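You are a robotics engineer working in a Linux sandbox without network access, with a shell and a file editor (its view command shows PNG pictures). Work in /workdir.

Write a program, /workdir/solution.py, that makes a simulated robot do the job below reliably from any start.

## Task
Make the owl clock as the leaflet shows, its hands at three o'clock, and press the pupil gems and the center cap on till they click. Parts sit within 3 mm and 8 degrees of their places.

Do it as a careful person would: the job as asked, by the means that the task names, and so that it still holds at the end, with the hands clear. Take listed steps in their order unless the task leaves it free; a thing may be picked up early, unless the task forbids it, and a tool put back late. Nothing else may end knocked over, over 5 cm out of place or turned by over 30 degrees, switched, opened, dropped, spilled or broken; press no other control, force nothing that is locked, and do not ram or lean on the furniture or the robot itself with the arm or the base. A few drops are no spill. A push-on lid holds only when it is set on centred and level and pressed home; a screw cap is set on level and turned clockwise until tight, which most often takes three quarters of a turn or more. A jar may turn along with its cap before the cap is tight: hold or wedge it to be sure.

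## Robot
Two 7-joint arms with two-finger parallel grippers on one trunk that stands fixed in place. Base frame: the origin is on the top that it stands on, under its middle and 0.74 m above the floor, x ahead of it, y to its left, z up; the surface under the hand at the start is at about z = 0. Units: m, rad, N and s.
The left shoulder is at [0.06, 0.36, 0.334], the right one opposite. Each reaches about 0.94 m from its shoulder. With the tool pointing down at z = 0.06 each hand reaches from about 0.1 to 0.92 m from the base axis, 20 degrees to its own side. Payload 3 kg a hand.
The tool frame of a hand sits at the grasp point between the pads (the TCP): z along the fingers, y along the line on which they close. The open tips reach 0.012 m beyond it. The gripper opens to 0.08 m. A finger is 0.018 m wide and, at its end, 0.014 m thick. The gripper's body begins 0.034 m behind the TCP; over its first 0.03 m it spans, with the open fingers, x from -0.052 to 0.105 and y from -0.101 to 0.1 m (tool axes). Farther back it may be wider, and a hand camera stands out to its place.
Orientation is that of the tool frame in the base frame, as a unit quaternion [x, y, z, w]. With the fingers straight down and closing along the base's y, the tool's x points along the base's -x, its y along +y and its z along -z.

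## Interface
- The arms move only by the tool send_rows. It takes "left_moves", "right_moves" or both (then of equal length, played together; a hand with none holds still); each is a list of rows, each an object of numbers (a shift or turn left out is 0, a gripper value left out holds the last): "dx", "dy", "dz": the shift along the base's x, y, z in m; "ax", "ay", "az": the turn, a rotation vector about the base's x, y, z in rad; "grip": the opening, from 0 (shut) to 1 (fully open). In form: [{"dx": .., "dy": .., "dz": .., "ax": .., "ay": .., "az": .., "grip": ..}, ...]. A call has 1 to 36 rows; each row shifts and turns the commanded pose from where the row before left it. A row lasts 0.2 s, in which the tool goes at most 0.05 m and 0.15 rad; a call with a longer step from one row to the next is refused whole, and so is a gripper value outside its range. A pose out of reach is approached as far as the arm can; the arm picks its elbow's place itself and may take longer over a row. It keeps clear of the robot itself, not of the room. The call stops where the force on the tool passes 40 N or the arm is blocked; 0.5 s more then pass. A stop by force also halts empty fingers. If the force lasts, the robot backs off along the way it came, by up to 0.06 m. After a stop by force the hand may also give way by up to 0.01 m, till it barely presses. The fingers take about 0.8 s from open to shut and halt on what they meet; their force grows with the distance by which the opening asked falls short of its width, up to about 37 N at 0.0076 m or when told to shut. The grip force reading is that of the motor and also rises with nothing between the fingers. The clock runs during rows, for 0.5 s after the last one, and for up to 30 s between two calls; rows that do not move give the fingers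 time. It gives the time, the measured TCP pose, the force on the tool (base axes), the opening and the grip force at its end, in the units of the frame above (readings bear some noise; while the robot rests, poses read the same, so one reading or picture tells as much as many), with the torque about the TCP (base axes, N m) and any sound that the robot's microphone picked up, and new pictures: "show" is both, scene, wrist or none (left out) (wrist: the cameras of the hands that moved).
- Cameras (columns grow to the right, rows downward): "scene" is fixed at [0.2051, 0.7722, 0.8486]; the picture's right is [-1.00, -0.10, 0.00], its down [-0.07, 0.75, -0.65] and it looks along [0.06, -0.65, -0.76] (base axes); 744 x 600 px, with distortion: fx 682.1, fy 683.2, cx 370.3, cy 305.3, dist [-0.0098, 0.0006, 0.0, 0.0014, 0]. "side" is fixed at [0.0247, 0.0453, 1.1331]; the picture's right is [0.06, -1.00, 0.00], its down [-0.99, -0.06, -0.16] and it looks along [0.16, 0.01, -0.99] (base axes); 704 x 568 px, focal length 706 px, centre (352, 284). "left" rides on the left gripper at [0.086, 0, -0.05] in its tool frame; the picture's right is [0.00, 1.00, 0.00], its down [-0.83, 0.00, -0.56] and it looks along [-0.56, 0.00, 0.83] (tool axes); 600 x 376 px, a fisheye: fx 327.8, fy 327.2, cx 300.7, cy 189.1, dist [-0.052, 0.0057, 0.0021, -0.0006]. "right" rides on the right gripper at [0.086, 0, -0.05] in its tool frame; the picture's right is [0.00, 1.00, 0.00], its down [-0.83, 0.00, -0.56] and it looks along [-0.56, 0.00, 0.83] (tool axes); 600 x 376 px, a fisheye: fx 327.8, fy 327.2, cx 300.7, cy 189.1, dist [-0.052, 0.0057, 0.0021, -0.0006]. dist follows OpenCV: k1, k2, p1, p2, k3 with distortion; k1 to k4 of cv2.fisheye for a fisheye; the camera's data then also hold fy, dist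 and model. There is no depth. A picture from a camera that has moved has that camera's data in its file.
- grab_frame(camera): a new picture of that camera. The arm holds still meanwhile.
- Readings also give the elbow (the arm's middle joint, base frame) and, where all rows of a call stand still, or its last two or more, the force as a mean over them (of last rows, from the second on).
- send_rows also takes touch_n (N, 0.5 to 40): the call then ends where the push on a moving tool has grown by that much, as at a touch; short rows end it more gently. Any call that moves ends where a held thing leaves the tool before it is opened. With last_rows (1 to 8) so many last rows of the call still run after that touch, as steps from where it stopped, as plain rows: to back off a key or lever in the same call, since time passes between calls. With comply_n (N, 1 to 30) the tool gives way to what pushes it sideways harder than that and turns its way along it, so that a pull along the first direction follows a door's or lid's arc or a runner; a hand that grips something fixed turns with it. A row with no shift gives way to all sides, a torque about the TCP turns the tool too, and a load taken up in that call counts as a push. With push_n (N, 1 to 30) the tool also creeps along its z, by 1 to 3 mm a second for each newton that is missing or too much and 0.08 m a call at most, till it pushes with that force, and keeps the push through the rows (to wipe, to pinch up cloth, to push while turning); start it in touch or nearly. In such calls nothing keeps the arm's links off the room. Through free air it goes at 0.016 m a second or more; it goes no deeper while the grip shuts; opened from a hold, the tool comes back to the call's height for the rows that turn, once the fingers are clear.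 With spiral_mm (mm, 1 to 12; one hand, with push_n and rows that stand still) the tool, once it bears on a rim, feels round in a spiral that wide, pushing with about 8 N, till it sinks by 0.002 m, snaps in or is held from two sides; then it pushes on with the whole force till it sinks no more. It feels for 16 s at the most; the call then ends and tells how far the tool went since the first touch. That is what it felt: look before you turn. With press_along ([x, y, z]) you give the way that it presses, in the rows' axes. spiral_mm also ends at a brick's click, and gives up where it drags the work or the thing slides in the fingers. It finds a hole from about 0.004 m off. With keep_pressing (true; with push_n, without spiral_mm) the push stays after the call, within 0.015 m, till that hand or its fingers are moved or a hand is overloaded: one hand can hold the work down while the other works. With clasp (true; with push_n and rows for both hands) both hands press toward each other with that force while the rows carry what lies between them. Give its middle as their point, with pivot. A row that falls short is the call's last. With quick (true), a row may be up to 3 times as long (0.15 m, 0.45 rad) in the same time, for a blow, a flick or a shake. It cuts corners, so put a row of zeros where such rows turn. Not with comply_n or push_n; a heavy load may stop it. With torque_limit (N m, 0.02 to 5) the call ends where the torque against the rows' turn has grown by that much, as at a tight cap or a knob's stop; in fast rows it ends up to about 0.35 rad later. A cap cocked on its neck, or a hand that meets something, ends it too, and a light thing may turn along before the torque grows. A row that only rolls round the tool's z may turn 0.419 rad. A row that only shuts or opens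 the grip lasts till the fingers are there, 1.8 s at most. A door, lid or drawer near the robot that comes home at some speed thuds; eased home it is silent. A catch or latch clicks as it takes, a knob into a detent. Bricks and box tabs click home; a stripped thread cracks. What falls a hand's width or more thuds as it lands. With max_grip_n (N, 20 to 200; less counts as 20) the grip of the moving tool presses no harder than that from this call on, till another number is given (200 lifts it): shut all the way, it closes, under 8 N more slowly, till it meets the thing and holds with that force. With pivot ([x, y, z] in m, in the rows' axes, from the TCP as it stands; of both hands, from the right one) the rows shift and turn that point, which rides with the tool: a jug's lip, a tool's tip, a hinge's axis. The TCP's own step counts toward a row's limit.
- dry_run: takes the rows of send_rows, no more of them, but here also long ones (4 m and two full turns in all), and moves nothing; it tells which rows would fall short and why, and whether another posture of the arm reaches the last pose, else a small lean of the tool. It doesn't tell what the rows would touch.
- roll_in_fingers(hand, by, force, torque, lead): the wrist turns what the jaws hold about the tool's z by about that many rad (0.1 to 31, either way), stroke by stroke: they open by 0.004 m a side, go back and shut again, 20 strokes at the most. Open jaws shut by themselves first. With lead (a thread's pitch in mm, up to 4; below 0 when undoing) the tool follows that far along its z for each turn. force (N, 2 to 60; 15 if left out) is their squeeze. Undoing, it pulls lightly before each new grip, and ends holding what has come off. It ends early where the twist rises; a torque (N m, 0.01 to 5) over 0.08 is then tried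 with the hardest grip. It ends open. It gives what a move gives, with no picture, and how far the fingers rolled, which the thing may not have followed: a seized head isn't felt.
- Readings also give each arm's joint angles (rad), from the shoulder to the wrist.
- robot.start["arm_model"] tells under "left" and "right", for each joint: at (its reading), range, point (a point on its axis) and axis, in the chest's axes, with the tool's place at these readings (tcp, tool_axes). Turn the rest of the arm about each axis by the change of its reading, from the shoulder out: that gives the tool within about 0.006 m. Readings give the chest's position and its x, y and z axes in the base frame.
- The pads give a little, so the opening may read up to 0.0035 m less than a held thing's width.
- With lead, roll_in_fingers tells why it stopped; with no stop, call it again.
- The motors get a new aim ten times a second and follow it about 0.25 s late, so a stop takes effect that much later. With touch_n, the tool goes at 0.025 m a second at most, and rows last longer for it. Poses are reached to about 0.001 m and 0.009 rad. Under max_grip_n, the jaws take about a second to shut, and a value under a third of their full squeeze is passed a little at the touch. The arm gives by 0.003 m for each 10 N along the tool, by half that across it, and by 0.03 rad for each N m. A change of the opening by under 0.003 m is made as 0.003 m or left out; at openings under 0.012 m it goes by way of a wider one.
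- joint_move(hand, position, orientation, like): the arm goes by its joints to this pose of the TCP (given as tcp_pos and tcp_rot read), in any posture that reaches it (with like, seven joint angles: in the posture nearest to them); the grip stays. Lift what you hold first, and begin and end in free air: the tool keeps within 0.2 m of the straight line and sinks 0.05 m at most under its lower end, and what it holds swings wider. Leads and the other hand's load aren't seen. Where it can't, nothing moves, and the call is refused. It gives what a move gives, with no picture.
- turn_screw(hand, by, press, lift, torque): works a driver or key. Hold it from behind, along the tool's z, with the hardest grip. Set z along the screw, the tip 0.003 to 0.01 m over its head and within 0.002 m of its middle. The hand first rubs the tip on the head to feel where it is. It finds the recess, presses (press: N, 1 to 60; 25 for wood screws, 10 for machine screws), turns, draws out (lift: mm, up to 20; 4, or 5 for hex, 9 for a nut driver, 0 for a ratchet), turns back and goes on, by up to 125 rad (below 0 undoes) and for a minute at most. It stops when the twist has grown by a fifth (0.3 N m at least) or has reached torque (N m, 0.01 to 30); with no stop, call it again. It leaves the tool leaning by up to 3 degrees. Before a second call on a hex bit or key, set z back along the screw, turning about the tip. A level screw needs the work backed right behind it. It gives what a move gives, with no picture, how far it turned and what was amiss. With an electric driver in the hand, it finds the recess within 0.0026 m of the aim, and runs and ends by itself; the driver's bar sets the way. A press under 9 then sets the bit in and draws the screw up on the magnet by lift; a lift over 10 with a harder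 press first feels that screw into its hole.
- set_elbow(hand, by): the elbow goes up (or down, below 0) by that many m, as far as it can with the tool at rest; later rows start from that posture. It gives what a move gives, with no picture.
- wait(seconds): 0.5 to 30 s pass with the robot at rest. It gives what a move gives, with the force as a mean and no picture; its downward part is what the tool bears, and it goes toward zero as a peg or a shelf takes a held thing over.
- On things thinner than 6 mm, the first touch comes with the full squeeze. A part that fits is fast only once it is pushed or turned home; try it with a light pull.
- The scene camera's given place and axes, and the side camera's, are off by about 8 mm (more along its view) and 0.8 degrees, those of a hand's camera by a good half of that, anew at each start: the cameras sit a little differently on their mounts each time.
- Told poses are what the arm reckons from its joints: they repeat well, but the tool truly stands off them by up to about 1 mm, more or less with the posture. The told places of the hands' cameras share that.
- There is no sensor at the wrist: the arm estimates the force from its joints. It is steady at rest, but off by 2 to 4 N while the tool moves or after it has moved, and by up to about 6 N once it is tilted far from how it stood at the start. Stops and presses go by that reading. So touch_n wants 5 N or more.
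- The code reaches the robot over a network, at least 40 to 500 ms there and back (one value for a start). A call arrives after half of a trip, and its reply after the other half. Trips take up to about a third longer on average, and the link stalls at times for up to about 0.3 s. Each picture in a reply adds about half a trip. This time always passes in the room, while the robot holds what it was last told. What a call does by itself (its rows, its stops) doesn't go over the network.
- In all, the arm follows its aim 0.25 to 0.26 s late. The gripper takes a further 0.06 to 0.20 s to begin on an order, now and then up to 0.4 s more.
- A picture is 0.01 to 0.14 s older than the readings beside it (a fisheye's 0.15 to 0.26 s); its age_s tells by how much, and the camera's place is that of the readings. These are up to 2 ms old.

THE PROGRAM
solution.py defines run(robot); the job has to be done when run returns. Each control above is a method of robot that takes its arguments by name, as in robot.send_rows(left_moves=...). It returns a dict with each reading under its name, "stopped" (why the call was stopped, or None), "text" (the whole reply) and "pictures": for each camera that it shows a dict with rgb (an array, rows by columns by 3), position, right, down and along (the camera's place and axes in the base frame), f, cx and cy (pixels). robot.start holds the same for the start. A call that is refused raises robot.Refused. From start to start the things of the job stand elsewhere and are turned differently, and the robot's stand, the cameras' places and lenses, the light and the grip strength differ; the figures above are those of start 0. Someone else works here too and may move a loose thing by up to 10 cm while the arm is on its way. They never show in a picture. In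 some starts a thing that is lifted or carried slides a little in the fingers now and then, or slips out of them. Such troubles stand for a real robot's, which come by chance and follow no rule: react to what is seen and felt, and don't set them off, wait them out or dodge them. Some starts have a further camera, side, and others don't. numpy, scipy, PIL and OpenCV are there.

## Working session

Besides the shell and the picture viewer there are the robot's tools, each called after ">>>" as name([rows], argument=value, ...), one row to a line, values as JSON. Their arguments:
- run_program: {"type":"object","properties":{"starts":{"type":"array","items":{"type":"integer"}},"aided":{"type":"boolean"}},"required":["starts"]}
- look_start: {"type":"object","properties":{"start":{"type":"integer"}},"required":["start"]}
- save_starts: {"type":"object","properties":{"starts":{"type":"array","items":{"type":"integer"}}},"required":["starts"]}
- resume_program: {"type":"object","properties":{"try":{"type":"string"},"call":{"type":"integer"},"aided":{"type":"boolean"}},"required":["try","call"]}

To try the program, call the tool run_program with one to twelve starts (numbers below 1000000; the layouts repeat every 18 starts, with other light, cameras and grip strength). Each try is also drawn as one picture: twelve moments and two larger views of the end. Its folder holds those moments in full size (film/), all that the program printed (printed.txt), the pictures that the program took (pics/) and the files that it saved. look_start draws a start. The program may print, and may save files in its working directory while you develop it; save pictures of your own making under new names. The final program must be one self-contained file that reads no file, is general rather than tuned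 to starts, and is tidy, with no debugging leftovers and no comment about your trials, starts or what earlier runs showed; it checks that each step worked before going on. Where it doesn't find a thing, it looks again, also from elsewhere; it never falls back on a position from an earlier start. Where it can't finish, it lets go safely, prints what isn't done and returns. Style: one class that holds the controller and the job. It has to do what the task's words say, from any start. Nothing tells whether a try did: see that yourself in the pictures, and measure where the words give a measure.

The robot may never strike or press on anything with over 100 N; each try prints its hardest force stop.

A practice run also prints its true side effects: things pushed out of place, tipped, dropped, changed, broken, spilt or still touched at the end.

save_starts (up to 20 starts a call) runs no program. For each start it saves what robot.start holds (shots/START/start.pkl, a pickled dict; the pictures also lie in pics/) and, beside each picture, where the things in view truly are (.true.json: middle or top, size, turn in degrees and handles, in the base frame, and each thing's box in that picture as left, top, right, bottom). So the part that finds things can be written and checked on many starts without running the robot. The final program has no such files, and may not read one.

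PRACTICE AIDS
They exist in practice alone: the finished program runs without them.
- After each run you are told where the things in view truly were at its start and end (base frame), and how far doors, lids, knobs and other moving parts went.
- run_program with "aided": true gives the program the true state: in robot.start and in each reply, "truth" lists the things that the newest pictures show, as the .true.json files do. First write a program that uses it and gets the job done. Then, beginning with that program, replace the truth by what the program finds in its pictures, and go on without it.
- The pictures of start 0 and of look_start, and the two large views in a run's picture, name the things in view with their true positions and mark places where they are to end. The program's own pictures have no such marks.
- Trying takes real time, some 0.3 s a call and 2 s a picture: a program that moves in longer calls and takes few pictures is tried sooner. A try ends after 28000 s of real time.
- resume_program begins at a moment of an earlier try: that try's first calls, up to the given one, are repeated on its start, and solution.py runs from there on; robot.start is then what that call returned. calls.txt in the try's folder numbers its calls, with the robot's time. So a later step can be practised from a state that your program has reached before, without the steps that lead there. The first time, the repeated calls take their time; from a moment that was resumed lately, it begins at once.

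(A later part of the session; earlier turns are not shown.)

```bash
cd /workdir && cat src/10_head.py src/30_class.py src/80_plan.py
```

```text
"""Builds the owl clock of the leaflet, part by part, with two arms and their hand cameras."""
from collections import namedtuple
from types import SimpleNamespace as Record

import cv2
import numpy as np
from scipy.sparse.csgraph import shortest_path
from scipy.spatial.transform import Rotation

MM = 0.001
UP = np.array([0.0, 0.0, 1.0])
HANDS = ("left", "right")

# The robot: tool axes with the fingers down, and the hand camera in the tool frame.
DOWN = np.diag([-1.0, 1.0, -1.0])
LENS = np.array([0.086, 0.0, -0.05])
GAZE = np.array([-0.562, 0.0, 0.827])
MOUNT_SLACK = np.array([3 * MM, 3 * MM, 6 * MM, 0.01, 0.01, 0.01])
FULL_OPENING = 0.08
TIP, PAD = 12.3 * MM, 8.5 * MM
TIP_GAP, JAW_GAP, SQUEEZE, WALL = 2 * MM, 5 * MM, 1.2 * MM, 9 * MM
FINGER_ROOM = 0.03
PUSH_FORCE, PRESS_FORCE = 12, 20
TRAVEL_HEIGHT = 0.115
AWKWARD, CRAMPED = 7, 100
HEADINGS = np.arange(16) * np.pi / 8
PITCHES, TIPPING_PITCHES = (-0.35, -0.15, 0, 0.15, 0.3, 0.5, 0.7, 0.8, 0.9), (-1.25, -1.1, -0.9, -0.5, 1.1)

# The room: where the leaflet, the front wall and its shelf begin, and how far the right wall and the parts
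# may be from the board's middle.
LEAFLET_FOOT = 0.495
ROOM_DEPTH = 0.68
SHELF_FRONT, SHELF_BOTTOM = 0.37, 0.66
WALL_DISTANCE, TABLE_REACH = 0.71, 0.55
LEAFLET_WIDTH, LEAFLET_SLOPE = 0.42, 1.37
BOARD_TOP, DIAL_TOP = 0.009, 0.034
OWL_HOME = np.array([-0.034, 0.0, 0.0])
BOARD_COLOUR = np.array([1.088, 1.02, 0.9], np.float32)

# How far a thing's pose may be off, along and about x, y and z: if it lies flat, if it may lie any way,
# if it is on its pegs, and (in the tool's axes) if it has slid between the fingers.
FLAT = np.array([5 * MM, 5 * MM, 0.7 * MM, 0.003, 0.003, 0.2])
ANY_WAY = np.array([5 * MM, 5 * MM, 5 * MM, 0.2, 0.2, 0.2])
PEGGED = np.array([0.4 * MM, 0.4 * MM, 3 * MM, 0.02, 0.02, 0.15])
SLIDE = np.array([3 * MM, 0.2 * MM, 3 * MM, 0.01, 0.1, 0.01])

# Colours, in a plane of log RGB that leaves out brightness: hue and its spread in degrees, least and full strength,
# and the difference between the channels below which a dark pixel counts less.
CHROMA = np.array([[0.816, 0.0], [-0.408, 0.707], [-0.408, -0.707]], np.float32)
COLOURS = {"purple": (-75, 22, 0.1, 0.28, 20), "pink": (-26, 17, 0.06, 0.2, 30), "orange": (33, 9, 0.5, 0.75, 20),
           "yellow": (53, 9, 0.35, 0.65, 20), "teal": (179, 18, 0.12, 0.32, 20), "red": (-2, 10, 0.22, 0.45, 20),
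           "blue": (-145, 18, 0.1, 0.32, 12), "gold": (40, 18, 0.3, 0.9, 20)}

# The leaflet's steps, in order: the part, its place on the owl in mm (from the dial's middle, x toward the head,
# y to the left, z up), its turn in degrees, the top of its pegs, and whether it is pressed till it clicks.
PLATE = -0.4
Step = namedtuple("Step", "name place turn peg click", defaults=(0, 8.3, False))
STEPS = (
    Step("wing", (13.9, 75.45, PLATE), -2), Step("wing", (13.9, -75.45, PLATE), 2),
    Step("foot", (-73.2, 30, PLATE)), Step("foot", (-73.2, -30, PLATE)),
    Step("beak", (72.5, 0, PLATE)),
    Step("yellow eye", (109.1, 34, PLATE), peg=17.3), Step("teal eye", (109.1, -34, PLATE), peg=17.3),
    Step("gem", (109.1, 34, PLATE + 9), peg=17.3, click=True),
    Step("gem", (109.1, -34, PLATE + 9), peg=17.3, click=True),
    Step("hour hand", (0, 0, 0.8), -90, 28), Step("minute hand", (0, 0, 9.8), 0, 28),
    Step("cap", (0, 0, 18.8), peg=28, click=True),
)
POINTERS = ("hour hand", "minute hand")


class OwlClock:
    """Moves the arms, reads the pictures and does the job."""

    def __init__(self, robot):
        self.robot = robot
        self.state = robot.start
        self.random = np.random.default_rng(0)
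        self.arms = {hand: self.arm_model(hand) for hand in HANDS}
        self.aim = {hand: self.tool(hand) for hand in HANDS}
        self.mount = {hand: np.zeros(6) for hand in HANDS}
        self.active = None
        self.owl = None
        self.berth = None
        self.leaflet = (-1.0, 1.0)
        self.wall = -0.53
        self.gains = {hand: np.ones(3, np.float32) for hand in HANDS}
        self.body = self.owl_shape()
        self.kinds = self.part_shapes()
        self.board = None
        self.parts = []
        self.held = None
        self.clicked = False
        self.failures = []
        self.bumps = []
        self.doubted = []

    # ------------------------------------------------------------------ choosing a grasp

    def seat(self, step):
        """Where a step's part belongs, in the owl's frame."""
        return self.pose(np.array(step.place) * MM, self.turn(z=np.radians(step.turn)))

    @staticmethod
    def stances(heading, pitch, roll=0.0):
        """Tool poses at the origin, fingers down, turned by these angles; a pitch above 0 lifts the camera."""
        angles = np.column_stack(np.broadcast_arrays(heading, roll, pitch))
        poses = np.tile(np.eye(4), (len(angles), 1, 1))
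        poses[:, :3, :3] = Rotation.from_euler("ZXY", angles).as_matrix() @ DOWN
        return poses

    def terrain(self, middle, but=None, cell=MM, half=0.18):
        """A map of the heights round a place, with all that is known but one part."""
        corner, shape = middle[:2] - half, (round(2 * half / cell),) * 2
        x, y = np.mgrid[:shape[0], :shape[1]] * cell + corner[:, None, None]
        heights = np.where((y > self.leaflet[0]) & (y < self.leaflet[1]),
                           np.maximum(x - LEAFLET_FOOT, 0) * LEAFLET_SLOPE, 0)
        things = [(solids, self.owl) for _, solids in (self.body[0], *self.body[-2:])]
        things += [(part.kind.solids, part.pose) for part in self.parts if part is not but]
        for solids, pose in [(self.board.solids, self.board.pose), *things]:
            for solid in solids:
                top = self.placed(pose, solid)[:, 2].max()
                heights = np.maximum(heights, self.plan_view([solid], pose, cell, corner, shape) * top)
        return Record(corner=corner, cell=cell, heights=heights.astype(np.float32))

    @staticmethod
    def headroom(terrain, poses, points, margin):
        """For each pose, the least height of these points over all that lies within a margin of them."""
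        size = 2 * round(margin / terrain.cell) + 1
        heights = cv2.dilate(terrain.heights, cv2.getStructuringElement(cv2.MORPH_ELLIPSE, (size, size)))
        points = points @ poses[:, :3, :3].transpose(0, 2, 1) + poses[:, None, :3, 3]
        cells = np.clip(np.round((points[..., :2] - terrain.corner) / terrain.cell).astype(int), 0, len(heights) - 1)
        return (points[..., 2] - heights[cells[..., 0], cells[..., 1]]).min(1)

    def gripper_room(self, terrain, poses, widths):
        """How far the gripper could sink from each pose, with its fingers round a part of that width."""
        across = [-9, -4.5, 0, 4.5, 9]
        finger = np.vstack([self.lattice(across, [-3, 1, 5, 9, 12], [TIP / MM]),
                            self.lattice(across, [-3, 8, 18], [-10]),
                            self.lattice([-11, 0, 11], [0, 14, 27], [-32])]) * MM
        fingers = finger + (np.reshape(widths, (-1, 1, 1)) / 2 + JAW_GAP) * np.array([0, 1, 0])
        body = np.vstack([self.lattice(np.linspace(-32, 32, 5), np.linspace(-101, 101, 14), [-34]),
                          self.lattice([-52], [-40, -20, 0, 20, 40], [-55]),
                          self.lattice([72, 88, 105], [-20, 0, 20], [-36])]) * MM
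        return np.minimum(self.headroom(terrain, poses, np.concatenate([fingers, fingers * [1, -1, 1]], 1), 2 * MM),
                          self.headroom(terrain, poses, body, 7 * MM) - 1.5 * MM)

    def grasps(self, part):
        """Ways to hold a part where it lies, cheapest first; an exact one is true enough to set it on its seat."""
        kind = part.kind
        walls = self.placed(part.pose, np.concatenate([kind.walls, kind.walls[:, ::-1]]))
        slides, lifts = np.array([0, 4, -4, 7, -7]) * MM, [0, MM, 2 * MM]
        levellings = [0] if part.flat else [0, 0.35, 0.7]
        grip, pitch, slide, levelling, lift = self.lattice(range(len(walls)), PITCHES, slides, levellings, lifts).T
        walls = walls[grip.astype(int)]
        span = walls[:, 1, 0] - walls[:, 0, 0]
        widths = np.linalg.norm(span, axis=1)
        slant, heading = np.arcsin(np.clip(span[:, 2] / widths, -1, 1)), np.arctan2(-span[:, 0], span[:, 1])
        poses = self.stances(heading, pitch, slant * (1 - levelling))
        corner = np.c_[np.sign(pitch) * -PAD * np.minimum(np.abs(pitch) / 0.8, 1) + slide, 0 * pitch,
                       np.full(len(grip), TIP)]
        depth = np.maximum(WALL / 2 - TIP_GAP - PAD * np.abs(np.sin(pitch)) * (1 - np.abs(pitch)),
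                           0.6 * WALL * np.sin(self.lean(part.pose)))
        poses[:, :3, 3] = walls.mean((1, 2)) - UP * depth[:, None] - np.einsum("nij,nj->ni", poses[:, :3, :3], corner)
        room = self.gripper_room(self.terrain(part.pose[:3, 3], part), poses, widths)
        poses[:, 2, 3] += np.maximum(0.8 * TIP_GAP - room, 0) + lift

        def local(points):
            return (points - poses[:, None, :3, 3]) @ poses[:, :3, :3]

        pad = local(walls.reshape(len(grip), -1, 3))
        held = ((np.abs(pad[..., 0]) < PAD) & (pad[..., 2] < TIP - MM)).reshape(len(grip), 2, -1).mean(2).min(1)
        skin = np.abs(local(self.placed(part.pose, kind.skin)) - [0, 0, TIP - 0.03])
        fouled = ((skin[..., 0] < PAD + 1.2 * MM) & (skin[..., 2] < 0.0305)
                  & (skin[..., 1] > widths[:, None] / 2 + 3.5 * MM)).any(1)
        true = grip % len(kind.walls) < kind.true_grips
        costs = (1.5 * np.abs(pitch) + 150 * np.abs(slide) + 5 * np.maximum(0.7 - held, 0)
                 + np.abs(slant) * (1 + 4 * levelling) + 200 * lift + ~true)
        for bump in self.bumps:
            costs += 3 * ((np.linalg.norm(poses[:, :2, 3] - bump[:2, 3], axis=1) < 12 * MM)
                          & (np.abs(poses[:, :3, 1] @ bump[:3, 1]) > 0.85))
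        costs[fouled | (held < 0.35) | (np.abs(slant) > 0.7)] = np.inf
        variants = len(levellings) * len(lifts)
        best = costs.reshape(-1, variants).argmin(1) + np.arange(0, len(grip), variants)
        best = best[np.argsort(costs[best])][:np.isfinite(costs[best]).sum()]
        exact = true & (np.abs(pitch) < 0.36) & (np.abs(slide) < 5 * MM) & (part.flat and not part.face_down)
        lying = [self.moved(part.pose, 0, -slant[k] * levelling[k] * self.turn(z=heading[k])[:, 0]) for k in best]
        return [Record(pose=poses[k], width=widths[k], cost=costs[k], exact=exact[k],
                       hold=np.linalg.inv(poses[k]) @ pose) for k, pose in zip(best, lying)]

    def way_out(self, part, tool):
        """The least level shift after which a held part can rise without catching under the owl or what is on it."""
        shifts = np.vstack([self.solid(self.circle(far, count=16), 0) for far in (0, 3, 6, 10, 15, 22, 30, 42, 56)])
        terrain = self.terrain(part.pose[:3, 3], part)
        poses, tools = (np.array([self.moved(pose, shift) for shift in shifts]) for pose in (part.pose, tool))
        room = self.headroom(terrain, poses, part.kind.skin, 3.5 * MM)
        caught = (part.pose[2, 3] - room > DIAL_TOP - 4 * MM) & (part.pose[2, 3] < DIAL_TOP - WALL)
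        fouled = self.gripper_room(terrain, tools, part.width) < -3 * MM
        costs = np.linalg.norm(shifts, axis=1) + caught + 0.03 * ((room < -2 * MM) | fouled)
        return shifts[costs.argmin()] * caught[0]

    @staticmethod
    def retreat(pose):
        """The way back from a tool pose, per unit of height: up between the jaws, and backward too if it lies low."""
        way = UP - pose[:3, 1] * pose[2, 1] - 0.45 * pose[:3, 2] * [1, 1, 0] * (pose[2, 2] > -0.75)
        return way / way[2]

    def ways(self, hand, options):
        """The options (each with a tool pose and a cost) that an arm can come down to, easiest first."""
        if not options:
            return []
        poses = np.array([option.pose for option in options])
        low, strain = self.postures(hand, poses)
        poses[:, :3, 3] += [self.retreat(pose) * max(0.06, TRAVEL_HEIGHT - pose[2, 3]) for pose in poses]
        high, arrived = self.solve(hand, poses, low, 15)
        strain = np.where(arrived, np.maximum(strain, self.strain(hand, high)), np.inf)
        ways = [Record(**vars(option), hand=hand, above=high[k],
                       total=option.cost + strain[k] + self.setbacks(hand, option.pose))
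                for k, option in enumerate(options) if strain[k] < CRAMPED]
        return sorted(ways, key=lambda way: way.total)

    def seatings(self, part, grasp, step):
        """Tool poses that set a part, held so, on its seat."""
        seat = self.owl @ self.seat(step)
        poses = np.array([seat @ self.pose(axes=self.turn(z=turn)) @ np.linalg.inv(grasp.hold)
                          for turn in (HEADINGS if part.kind.round else [0])])
        room = self.gripper_room(self.terrain(seat[:3, 3], part), poses, grasp.width)
        return [Record(pose=pose, cost=0.1 * (1 + pose[0, 0])) for pose in poses[room > 0.2 * TIP_GAP]]

    def clearings(self, part):
        """A few roomy places on the board, in easy reach, where the part can be laid down, with their maps."""
        terrain = self.terrain(self.board.pose[:3, 3], part, 4 * MM, 0.36)
        bare = np.abs(terrain.heights - self.board.pose[2, 3]) < MM
        room = cv2.distanceTransform(bare.astype(np.uint8), cv2.DIST_L2, 5) * 4 * MM
        x, y = np.mgrid[:len(room), :len(room)] * 4 * MM + terrain.corner[:, None, None]
        reach = np.linalg.norm(part.kind.skin, axis=1).max()
        worth, places = np.minimum(room, reach + 0.035) - 0.15 * np.abs(x - 0.33) - 0.04 * np.abs(y), []
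        for bump in self.bumps:
            worth -= np.maximum(0.08 - np.hypot(x - bump[0, 3], y - bump[1, 3]), 0)
        for _ in range(2):
            at = np.unravel_index(worth.argmax(), worth.shape)
            places.append(np.array([x[at], y[at], self.board.pose[2, 3]]))
            worth[np.hypot(x - x[at], y - y[at]) < 0.08] = -1
        return [(place, self.terrain(place, part)) for place in places]

    def layings(self, part, grasp, step, clearings):
        """Tool poses that lay a part, held so, on the board: face up if it can be, and turned much as on the owl.

        Of a part that lies the wrong way up, a small one is first laid on its side, and a flat one is let go on edge,
        to tip over.
        """
        heading, pitch, roll = self.lattice(HEADINGS, PITCHES + TIPPING_PITCHES, [0, -0.45, 0.45]).T
        poses = self.stances(heading, pitch, roll)
        lying = poses @ grasp.hold
        lean = np.arccos(np.clip(lying[:, 2, 2] * (-1 if part.face_down else 1), -1, 1))
        turned = np.arctan2(lying[:, 1, 0], lying[:, 0, 0]) - self.heading(self.owl @ self.seat(step))
        askew = np.arccos(np.cos(turned)) * (not part.kind.round)
        lowest = (part.kind.skin @ lying[:, 2, :3].T).min(0) + lying[:, 2, 3]
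        on_edge = lying[:, 2] @ [0, 0, WALL / 2, 1] - lowest > 13 * MM
        costs = 3 * lean + np.where(on_edge, 40 * np.clip(lean - 1.1, 0, 0.8), 8 * (lean > 0.85) + 24 * (lean > 1.8))
        costs += 0.3 * np.abs(pitch) + 3 * np.abs(roll) + 0.2 * askew + 0.1 * (1 + poses[:, 0, 0])
        chosen = np.argsort(costs)[:160]
        poses, costs = poses[chosen], costs[chosen]
        margins = np.where(pitch[chosen] < PITCHES[0], 3 * MM, 0.3 * TIP_GAP)
        options = []
        for place, terrain in clearings:
            poses[:, :3, 3] = place - np.c_[lying[:, :2, 3], lowest][chosen]
            drop = -np.minimum(self.gripper_room(terrain, poses, grasp.width) - margins,
                               self.headroom(terrain, poses @ grasp.hold, part.kind.skin, 8 * MM))
            options += [Record(pose=self.moved(poses[k], UP * drop[k]), cost=costs[k] + 200 * drop[k])
                        for k in np.flatnonzero(drop < 0.08)]
        return sorted(options, key=lambda option: option.cost)[:16]

    def plan(self, part, step, detour):
        """The easiest grasp that takes the part to its seat or, at the cost `detour`, to a clear place first."""
        def effort(pick, final):
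            return pick.total + 0.3 * (pick.hand != self.active) + detour * (not final)

        grasps, places, best, least = self.grasps(part), self.clearings(part), None, np.inf
        for batch in (grasps[first:first + 24] for first in range(0, len(grasps), 24)):
            picks = [way for hand in HANDS if batch[0].cost < least for way in self.ways(hand, batch)]
            for pick in sorted(picks, key=lambda pick: effort(pick, pick.exact))[:8]:
                for final in (True, False) if pick.exact else (False,):
                    if effort(pick, final) + 0.15 < least:
                        options = self.seatings(part, pick, step) if final else self.layings(part, pick, step, places)
                        totals = [way.total for way in self.ways(pick.hand, options)]
                        cost = effort(pick, final) + min(totals, default=np.inf)
                        if cost < least:
                            best, least = Record(**vars(pick), final=final), cost
        return best

    def setbacks(self, hand, pose):
        """An added cost for poses like those that this arm failed to reach, and a smaller one for others there."""
        offsets = [self.offset(failed, pose) for arm, failed in self.failures if arm == hand]
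        alike = sum(np.linalg.norm(offset * [1, 1, 1, 0.15, 0.15, 0.15]) < 0.04 for offset in offsets)
        return 3 * alike + 0.5 * sum(np.linalg.norm(offset[:3]) < 0.02 for offset in offsets)
```

```bash
cd /workdir && cat src/82_look.py src/85_job.py src/99_run.py
```

```text
    # ------------------------------------------------------------------ looking

    def look(self, place, distance, hands=HANDS, unlike=(), slant=0.4):
        """A picture of a place, from a side and with a turn of the hand unlike those of earlier pictures; or None."""
        heading, pitch, far = self.lattice(HEADINGS, [-0.1, 0.15, 0.4, 0.7], [distance, distance + 0.06]).T
        poses = self.stances(heading, pitch)
        gaze = poses[:, :3, :3] @ GAZE
        poses[:, :3, 3] = place - gaze * far[:, None] - poses[:, :3, :3] @ LENS
        poses[:, 2, 3] = np.maximum(poses[:, 2, 3], TRAVEL_HEIGHT)
        costs = 2 * np.abs(np.arccos(-gaze[:, 2]) - slant) + 8 * (far - distance)
        for earlier in unlike:
            costs += 8 * np.maximum(0.5 - np.arccos(np.clip(gaze @ earlier.told[:3, 2], -1, 1)), 0)
            costs += 0.5 * np.maximum(poses[:, :3, 1] @ earlier.tool[:3, 1], 0)
        ways = []
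        for hand in [self.active] if self.held else hands:
            angles, strain = self.postures(hand, poses)
            effort = 0.1 * np.abs(angles - self.joints(hand)).max(1) if hand == self.active else 0.6
            ways += [Record(total=total, hand=hand, above=angles[k], pose=poses[k])
                     for k, total in enumerate(costs + strain + effort) if np.isfinite(total)]
        for _ in ways[:6]:
            way = min(ways, key=lambda way: way.total + self.setbacks(way.hand, way.pose))
            if self.reach(way):
                return self.snap(way.hand)
        return None

    def find_owl(self, hands=HANDS):
        """Looks for the owl from several places; the picture that shows it, or None."""
        pictures = []
        for y in (0.05 if self.owl is None else self.owl[1, 3], 0.2, -0.1, 0.35, -0.25):
            picture = self.look(np.array([0.32, y, 0.0]), 0.4, hands, pictures[-1:], 0.15)
            if picture is not None:
                pictures.append(picture)
                if self.spot_owl(picture):
                    return picture
        return None

    def calibrate(self, hand):
        """Measures how a camera sits on its hand, from four sides of the owl."""
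        for _ in range(4):
            pictures, apparent = [], []
            for distance, slant in ((0.2, 0.3), (0.16, 0.55), (0.16, 0.55), (0.17, 0.4)):
                picture = self.look(self.placed(self.owl, [0.02, 0, 0]), distance, [hand], pictures, slant)
                if picture is not None and self.spot_owl(picture):
                    pictures.append(picture)
                    apparent.append(self.owl[:3, 3])
            if len(pictures) > 2:
                fit = self.fit(self.body, self.laid(self.owl, DIAL_TOP), pictures, FLAT, (8, 8, 5, 3, 2, 2),
                               apparent=np.array(apparent))
                if min(fit.shares) > 0.6:
                    self.owl = fit.pose
                    return True
            self.mount[hand] = np.zeros(6)
            self.find_owl([hand])
        return False

    def survey(self):
        """Finds the owl and the board, calibrates both cameras and takes stock of the parts."""
        first = self.find_owl(["left"])
        if first is None:
            return False
        self.spot_board([first])
        for hand, side in zip(HANDS, (1, -1)):
            if not self.calibrate(hand):
                return False
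            places = self.board.pose[:3, 3] + np.array([[-0.05, 0, 0], [0, 0.22 * side, 0]])
            pictures = list(filter(None, [self.look(place, 0.36, [hand], slant=0.15) for place in places]))
            if hand == "left":
                self.spot_board(pictures)
            for picture in pictures:
                self.balance(picture)
                self.notice(picture)
        return True

    def search(self, name, near):
        """Looks for a missing part near a place and all over the table, then again with the owl slid aside."""
        places = [near] + [self.board.pose[:3, 3] + [x, y, 0] for x in (0.02, -0.19) for y in (0, 0.25, -0.25)]
        seen = [[] for _ in places]
        for again, least in enumerate((0.25, 0.05)):
            if again:
                way = near - self.owl[:3, 3]
                self.make_room((self.owl[None, :3, 3] + 0.07 * way / max(np.linalg.norm(way), 0.07)) * [1, 1, 0])
            for place, pictures in zip(places, seen):
                picture = self.look(place * [1, 1, 0], 0.28, unlike=pictures, slant=0.2)
                if picture is not None:
                    pictures.append(picture)
                    self.keep_track(picture, name, least)
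                    if self.loose(name):
                        return

    def keep_track(self, picture, *wanted):
        """Brings the owl and the loose parts up to date with a picture."""
        in_view = self.sample(1 - self.blind(picture), self.project(picture, self.owl[None, None, :3, 3])).any()
        if in_view and not self.fit_owl([picture], self.owl):
            self.spot_owl(picture)
        self.notice(picture, *wanted)

    def shows_back(self, part, pictures):
        """Whether these pictures show a disc's white back, or a wing without the white marks between its holes."""
        contrasts = []
        for picture in pictures if part.name == "wing" and self.lean(part.pose) < 0.6 else []:
            middle = self.shadow(picture, [self.solid(self.box(-14, 14, -7, 7), 9)], part.pose)
            green = picture.rgb[middle > self.hidden(picture, part), 1] + 6
            if len(green) > max(0.8 * middle.sum(), 100):
                contrasts.append(np.percentile(green, 96) / np.median(green))
        return part.kind.look == "white" or max(contrasts, default=np.inf) < 1.25

    def inspect(self, part):
        """Measures how a part lies from two close views; forgets it if it isn't there."""
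        blobs, pictures, least = [], [], max(0.7 - 0.1 * self.doubts(part.pose), 0.5)
        place = np.minimum(self.placed(part.pose, part.kind.middle), [1, 1, DIAL_TOP])
        for turn in range(5):
            picture = self.look(place, 0.18, [pictures[0].hand] if len(pictures) == 1 else HANDS, pictures)
            pictures += filter(None, [picture])
            near = [blob for blob in self.blobs(picture, part.kind, part)
                    if np.linalg.norm(blob.place - place) < 0.13] if picture else []
            if near:
                blobs.append(min(near, key=lambda blob: np.linalg.norm(blob.place - place)))
                place = blobs[-1].place
                fit = self.recognise(part.kind, blobs[-2:], part)
                if len(blobs) > 1 and fit.support > least:
                    part.pose, part.flat = fit.pose, fit.flat
                    part.face_down = self.shows_back(part, [blob.picture for blob in blobs[-2:]])
                    self.keep_track(picture)
                    return True
            elif turn > len(blobs):
                break
        self.doubted.append(part.pose[:3, 3])
        self.forget(part)
        return False

    def blade_turn(self, part, seat, picture):
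        """How far from its seat's direction the picture shows a clock hand's blade; 0 if it shows none."""
        blade = self.solid(self.lattice(np.linspace(15, 27, 7), [-2, 0, 2]), 1.6)
        turns = np.radians(np.arange(-180, 180, 3))
        points = np.array([self.placed(self.moved(seat, 0, UP * turn), blade) for turn in turns])
        cue = self.cue(picture, part.kind.look, self.sample(picture.rgb, self.project(picture, points))).mean(1)
        return turns[(cue - 0.001 * np.abs(turns)).argmax()] * (cue.max() > 0.6)

    def seated(self, part, step, *pictures):
        """Whether these pictures together show the part down on its seat; notes how far it is turned there."""
        pictures = list(filter(None, pictures))
        if not pictures or not self.fit_owl(pictures, self.owl):
            return False
        seat = self.owl @ self.seat(step)
        turn = self.blade_turn(part, seat, pictures[-1]) if step.name in POINTERS else 0
        fit = self.fit_part(part, self.moved(seat, 0, UP * turn), pictures, PEGGED, (6, 3, 2))
        off = self.offset(self.moved(seat, 0, UP * turn), fit.pose)
        part.askew = turn + off[5]
        borne_out = fit.points > 15 and fit.support > (0.3 if step.click else 0.6)
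        return borne_out and np.linalg.norm(off[:3]) < 2.5 * MM and np.linalg.norm(off[3:5]) < 0.09

    def confirm(self, part, step):
        """Checks a part that was just put on, if need be from another side too, and counts it as fitted if home."""
        first = self.snap(self.active)
        if (self.seated(part, step, first)
                or self.seated(part, step, self.look(part.pose[:3, 3], 0.18, unlike=[first], slant=0.6))):
            part.step, part.pose = step, self.owl @ self.seat(step)
        return part.step is step

    # ------------------------------------------------------------------ handling a part

    def approach(self, hand, goal, stride=0.02, touch=12):
        """Moves on till a touch, and makes up for part of what the tool stood off."""
        self.aim[hand] = self.moved(self.aim[hand], 0.6 * self.offset(self.aim[hand], self.tool(hand))[:3])
        return self.glide(hand, goal, stride, touch_n=touch)

    def push(self, hand, force, **options):
        """Pushes straight down with this force."""
        self.send(hand, [{}] * 14, push_n=force, press_along=(-UP).tolist(), **options)

    def holding(self):
        """Whether the fingers still stand as far apart as the held part is wide."""
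        return self.held is not None and abs(self.opening(self.active) + SQUEEZE - self.held.width) < 4 * MM

    def pick(self, part, grasp):
        """Takes the part, watching it on the way down, and lifts it; true if it is held as planned."""
        hand = grasp.hand
        if not self.reach(grasp):
            return False
        self.jaws(hand, grasp.width + 2 * JAW_GAP)
        planned, back, pictures = part.pose, self.retreat(grasp.pose), []
        slack = FLAT if part.flat else ANY_WAY * [1, 1, 0.4, 0.15, 0.15, 1]
        for height in (0.06, 0.025, 0):
            target = part.pose @ np.linalg.inv(planned) @ grasp.pose
            goal = self.moved(target, back * height)
            if not (self.approach(hand, goal) if pictures else self.glide(hand, goal)):
                if "force" in str(self.state["stopped"]):
                    self.bumps.append(target)
                return False
            pictures.append(self.snap(hand))
            guess = self.pose([*part.pose[:2, 3], planned[2, 3]], planned[:3, :3])
            fit = self.fit_part(part, guess, pictures, slack, (12, 6, 3, 2))
            if fit.shares[-1] < (0.5 if part.flat else 0.35) and height:
                return False
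            part.pose = fit.pose
        steady = slack * [1, 1, 0.01 if part.flat else 1, 3, 3, 1]
        before = self.fit_part(part, part.pose, pictures[-1:], steady, (4, 2))
        self.jaws(hand, 0)
        picture = self.snap(hand)
        if picture.opening < 4 * MM:
            self.let_go(hand, grasp.width)
            return False
        inward = np.linalg.inv(picture.tool)
        self.held, part.width = part, picture.opening + SQUEEZE
        part.hold = inward @ part.pose if part.flat else grasp.hold
        after = self.fit_part(part, picture.tool @ part.hold, [picture], steady, (8, 5, 3, 2))
        if min(before.support, after.support) > 0.4:
            part.hold = inward @ self.moved(after.pose, part.pose[:3, 3] - before.pose[:3, 3])
        part.sight = inward @ self.fit_part(part, after.pose, [picture], SLIDE, (3, 2), picture.tool[:3, :3]).pose
        out = self.way_out(part, picture.tool)
        if out.any():
            self.glide(hand, self.moved(self.aim[hand], out + UP * 1.5 * MM), 0.005)
        self.glide(hand, self.moved(self.aim[hand], back * 0.03), 0.01)
        self.glide(hand, self.moved(self.aim[hand], back * max(TRAVEL_HEIGHT - self.aim[hand][2, 3], 0)), 0.025)
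        return self.holding() and abs(part.width - grasp.width) < 3 * MM

    def let_go(self, hand, width):
        """Stops bearing down, opens the fingers a little from this width and lifts them clear."""
        if self.held:
            self.held.pose, self.held = self.tool(hand) @ self.held.hold, None
        self.glide(hand, self.moved(self.aim[hand], UP * max(self.offset(self.aim[hand], self.tool(hand))[2], 0)))
        self.jaws(hand, width + 2 * JAW_GAP)
        self.glide(hand, self.moved(self.aim[hand], UP * 0.049), 0.025)

    def follow_hold(self, picture):
        """Measures whether the held part has slid in the fingers, and takes that into account; true if it has.

        Of a gem or the cap only two short edges show between the fingers, so both must have moved.
        """
        part = self.held
        expected, axes = picture.tool @ part.sight, picture.tool[:3, :3]
        if part.kind.small:
            misses = self.fit_part(part, expected, [picture], SLIDE / 100, (4,), axes).misses
            if (misses < 2.5).sum() > 0.3 * len(misses):
                return False
        fit = self.fit_part(part, expected, [picture], SLIDE, (14, 8, 4, 2), axes)
        sight = np.linalg.inv(picture.tool) @ fit.pose
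        ray = (part.sight[:3, 3] - LENS) / np.linalg.norm(part.sight[:3, 3] - LENS)
        slid = self.offset(self.moved(part.sight, part.sight[:3, :3] @ part.kind.middle),
                           self.moved(sight, sight[:3, :3] @ part.kind.middle))
        plain = np.r_[slid[:3] - 0.65 * ray * (ray @ slid[:3]), slid[3:] * part.kind.area ** 0.5 * 0.4]
        if fit.support < 0.55 or np.linalg.norm(plain) < 0.9 * MM:
            return False
        part.hold, part.sight = sight @ np.linalg.inv(part.sight) @ part.hold, sight
        return True

    def lay(self, step):
        """Lays the held part down on a clear place of the board or, failing that, on whatever is under it."""
        hand, part = self.active, self.held
        for _ in range(5):
            ways = self.ways(hand, self.layings(part, part, step, self.clearings(part))) if self.holding() else []
            if ways and self.reach(ways[0]) and self.holding():
                picture = self.snap(hand)
                if not self.follow_hold(picture) and self.glide(hand, self.moved(ways[0].pose, UP * 0.05), 0.02):
                    self.approach(hand, self.moved(ways[0].pose, UP * 0.01))
                    self.approach(hand, self.moved(ways[0].pose, -UP * 2 * MM), 0.003, 6)
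                    if self.offset(ways[0].pose, self.tool(hand))[2] < 8 * MM:
                        break
                    self.failures.append((hand, ways[0].pose))
        else:
            if self.holding():
                self.approach(hand, self.moved(self.aim[hand], UP * (TIP - self.aim[hand][2, 3])), touch=8)
        self.let_go(hand, part.width)
        part.kind = self.kinds[part.name]

    def put_on(self, step):
        """Sets the held part on its pegs, pushes it home and lets go; true if it went there."""
        hand, part = self.active, self.held
        for _ in range(1 if part.kind.small else 4):
            ways = self.ways(hand, self.seatings(part, part, step)) if self.holding() else []
            if ways and self.reach(ways[0]) and self.insert(step, np.linalg.inv(self.owl) @ ways[0].pose @ part.hold):
                self.let_go(hand, part.width)
                return True
        return False

    def insert(self, step, seat):
        """Lines the held part up with a seat on the owl, by eye and if need be by feel, and pushes it down there."""
        hand, part, pictures = self.active, self.held, []
        entry = step.peg * MM - seat[2, 3]

        def tool(height):
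            return self.moved(self.owl @ seat @ np.linalg.inv(part.hold), UP * height)

        def short():
            return self.offset(tool(0), self.tool(hand))[2]

        for height in (0.05, entry + 0.014):
            if not self.glide(hand, tool(height), 0.02) or not self.holding():
                return False
            pictures.append(self.snap(hand))
            if self.follow_hold(pictures[-1]) and part.kind.small:
                return False
            if not self.fit_owl(pictures, self.owl):
                self.find_owl()
                return False
        self.clicked = False
        for height in (entry + 0.007, entry + 0.002):
            if not self.approach(hand, tool(height)) and (self.state["stopped"] or not self.holding()):
                return False
        if self.approach(hand, tool(3.5 * MM), 0.003, 10):
            self.approach(hand, tool(-1.5 * MM), 0.0015, 10)
        for again in (False, True):
            if again and self.holding() and short() > 4 * MM and not self.clicked:
                self.push(hand, PUSH_FORCE, spiral_mm=3.5)
            if self.holding() and not (self.clicked if step.click else short() < 2 * MM):
                self.push(hand, PRESS_FORCE if step.click and short() < 4.5 * MM else PUSH_FORCE)
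        if self.holding() and (self.clicked or short() < 2.5 * MM):
            return True
        self.glide(hand, self.moved(self.aim[hand], UP * (entry + 0.015)), 0.015)
        return False

    def hover(self, place, headings):
        """Brings a hand over a place, fingers down and with one of these headings; its pose at that place, or None."""
        poses = self.stances(headings, 0)
        poses[:, :3, 3] = place
        options = [Record(pose=pose, cost=0.1 * (1 + pose[0, 0])) for pose in poses]
        ways = [way for hand in HANDS for way in self.ways(hand, options)]
        way = min(ways, key=lambda way: way.total + (way.hand != self.active), default=None)
        return way.pose if way and self.reach(way) else None

    def press(self, part, step):
        """Presses a part on its seat with the shut fingertips; true if it clicks or, pressed hard, stands home."""
        pose = self.hover(self.placed(self.owl @ self.seat(step), UP * (part.kind.skin[:, 2].max() + TIP)), HEADINGS)
        if pose is None:
            return False
        hand = self.active
        self.jaws(hand, 0)
        self.approach(hand, self.moved(pose, UP * 8 * MM))
        self.approach(hand, self.moved(pose, -UP * 4 * MM), 0.003, 8)
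        for force in (PUSH_FORCE, PRESS_FORCE, PRESS_FORCE + 5):
            if not self.clicked and self.offset(pose, self.tool(hand))[2] > -2 * MM:
                self.push(hand, force)
        home = abs(self.offset(pose, self.tool(hand))[2]) < 1.8 * MM
        self.glide(hand, self.moved(self.aim[hand], UP * 0.049), 0.025)
        return self.clicked or home

    def guide(self, place, headings, width, moves):
        """Grips an upright hub or shaft from above, takes it through these shifts and turns, and lets go."""
        pose = self.hover(place, headings)
        if pose is not None:
            self.jaws(self.active, width + 2 * JAW_GAP)
            if self.glide(self.active, self.moved(pose, UP * 0.035), 0.02) and self.approach(self.active, pose):
                self.jaws(self.active, 0)
                for shift, turn in moves:
                    if not self.glide(self.active, self.moved(pose, shift, UP * turn), 0.005, touch_n=20):
                        break
            self.let_go(self.active, width)

    def set_time(self):
        """Turns the clock hands that are on the shaft, by the flats of their hubs, till they point as they should."""
        stack = [part for step in STEPS for part in self.parts if part.step is step and not any(step.place[:2])]
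        pointers, pictures = [part for part in stack if part.name in POINTERS], []
        for _ in range(10 * bool(pointers)):
            pictures = list(filter(None, [self.look(self.owl[:3, 3], 0.18, unlike=pictures, slant=0.15)]))
            if not pictures or not all([self.seated(part, part.step, pictures[0]) for part in pointers]):
                continue
            part = next((part for part in pointers if abs(part.askew) > 0.07), None)
            if part is None:
                break
            headings = self.heading(part.pose) + part.askew + HEADINGS[1::2]
            if part is not pointers[-1]:
                upper_blade = self.heading(pointers[-1].pose) + pointers[-1].askew
                headings = headings[np.abs(np.cos(headings - upper_blade)) > 0.85]
            lift = UP * 1.5 * MM * (part is stack[-1])
            self.guide(self.placed(part.pose, UP * (3.3 * MM + TIP)), headings, 18 * MM,
                       [(lift, 0), (lift, -np.clip(part.askew, -1, 1))])

    def make_room(self, points, needed=0.012):
        """If these points lack the needed room, slides the owl by its shaft till they and the loose parts lie free."""
        cell, corner = 2 * MM, self.owl[:2, 3] - 0.5
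        plate = self.plan_view(self.body[0][1], self.owl, cell, corner, (500, 500))
        gaps = cv2.distanceTransform(1 - plate, cv2.DIST_L2, 5) * cell
        skins = [self.placed(part.pose, part.kind.skin) for part in self.parts if not part.step]
        home = (self.placed(self.board.pose, OWL_HOME) - self.owl[:3, 3]) * [1, 1, 0]

        def gap(points, shift):
            cells = np.clip((points[:, :2] - shift[:2] - corner) / cell, 0, 499).astype(int)
            return min(gaps[cells[:, 0], cells[:, 1]].min(), FINGER_ROOM)

        def worth(shift):
            return 3 * gap(points, shift) + sum(gap(skin, shift) for skin in skins) - 0.1 * np.linalg.norm(shift - home)

        shifts = home + np.vstack([self.solid(self.circle(far, count=16), 0) for far in (0, 14, 27, 40)])
        shift = max(shifts[shifts[:, 0] < home[0] + 0.016], key=worth)
        in_the_way = gap(points, 0 * shift) < needed and points[:, 2].min() < DIAL_TOP - WALL
        if not in_the_way or np.linalg.norm(shift) < 0.012 or self.find_owl() is None:
            return False
        self.guide(self.placed(self.owl, UP * (20 * MM + TIP)), HEADINGS, 8 * MM, [(shift, 0)])
        found = self.find_owl() is not None
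        self.berth, self.doubted = self.owl[:3, 3], []
        return found

    # ------------------------------------------------------------------ the job

    def do_step(self, step):
        """Brings one part to its seat, by way of the board if need be; true once it is seen there."""
        near, detour = self.owl[:3, 3], 2.0
        for _ in range(20):
            if not self.loose(step.name):
                self.search(step.name, near)
            if not self.loose(step.name):
                return False
            goal = self.placed(self.owl, self.seat(step)[:3, 3])
            part = min(self.loose(step.name), key=lambda part: np.linalg.norm(part.pose[:3, 3] - goal))
            found = self.inspect(part)
            grasp = self.plan(part, step, detour) if found else None
            if grasp is None or grasp.total > AWKWARD:
                strayed = np.linalg.norm(self.owl[:2, 3] - self.berth[:2]) > 0.012
                skin = self.placed(part.pose, part.kind.skin)
                if (found or strayed) and self.make_room(skin, 0.012 if grasp else FINGER_ROOM):
                    grasp = None
            picked = grasp and self.pick(part, grasp)
            if grasp and not picked:
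                self.failures.append((grasp.hand, grasp.pose))
            if picked and grasp.final and self.put_on(step):
                fast = not step.click or self.clicked or self.press(part, step) or self.press(part, step)
                if fast and self.confirm(part, step):
                    return True
            elif self.held:
                self.lay(step)
                detour += 2
            near = part.pose[:3, 3]
        return False

    def unseated(self):
        """The parts that were put on, but that views from several sides don't show truly on their seats."""
        unseen, pictures = [part for part in self.parts if part.step], []
        for turn in range(6):
            if unseen:
                place = self.placed(self.owl, [0.02, 0, 0]) if turn < 3 else unseen[0].pose[:3, 3]
                pictures += filter(None, [self.look(place, 0.2, unlike=pictures, slant=0.5)])
                unseen = [part for part in unseen if turn < 2 or not self.seated(part, part.step, *pictures[-3:])]
        return unseen

    def mend(self):
        """Looks the clock over, puts on anew what has come off the short pegs, and gives the steps not done."""
        unseated = self.unseated()
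        for _ in range(2):
            bare = [part for part in unseated if part.step.peg * MM < WALL]
            for part in bare:
                step, part.step = part.step, None
                self.do_step(step)
            unseated = self.unseated() if bare else unseated
        done = [part.step for part in self.parts
                if part.step and abs(part.askew) < 0.12 and all(part is not other for other in unseated)]
        return [step for step in STEPS if step not in done]

    def build(self):
        """Does the leaflet's steps in their order, checks the clock and takes the hands away."""
        if self.survey():
            for step in STEPS:
                if not self.do_step(step):
                    break
                self.set_time()
        left = self.mend()
        print("Not done: " + ", ".join(step.name for step in left) if left else "The owl clock is made.")
        for hand in HANDS:
            self.park(hand)


def run(robot):
    OwlClock(robot).build()
```

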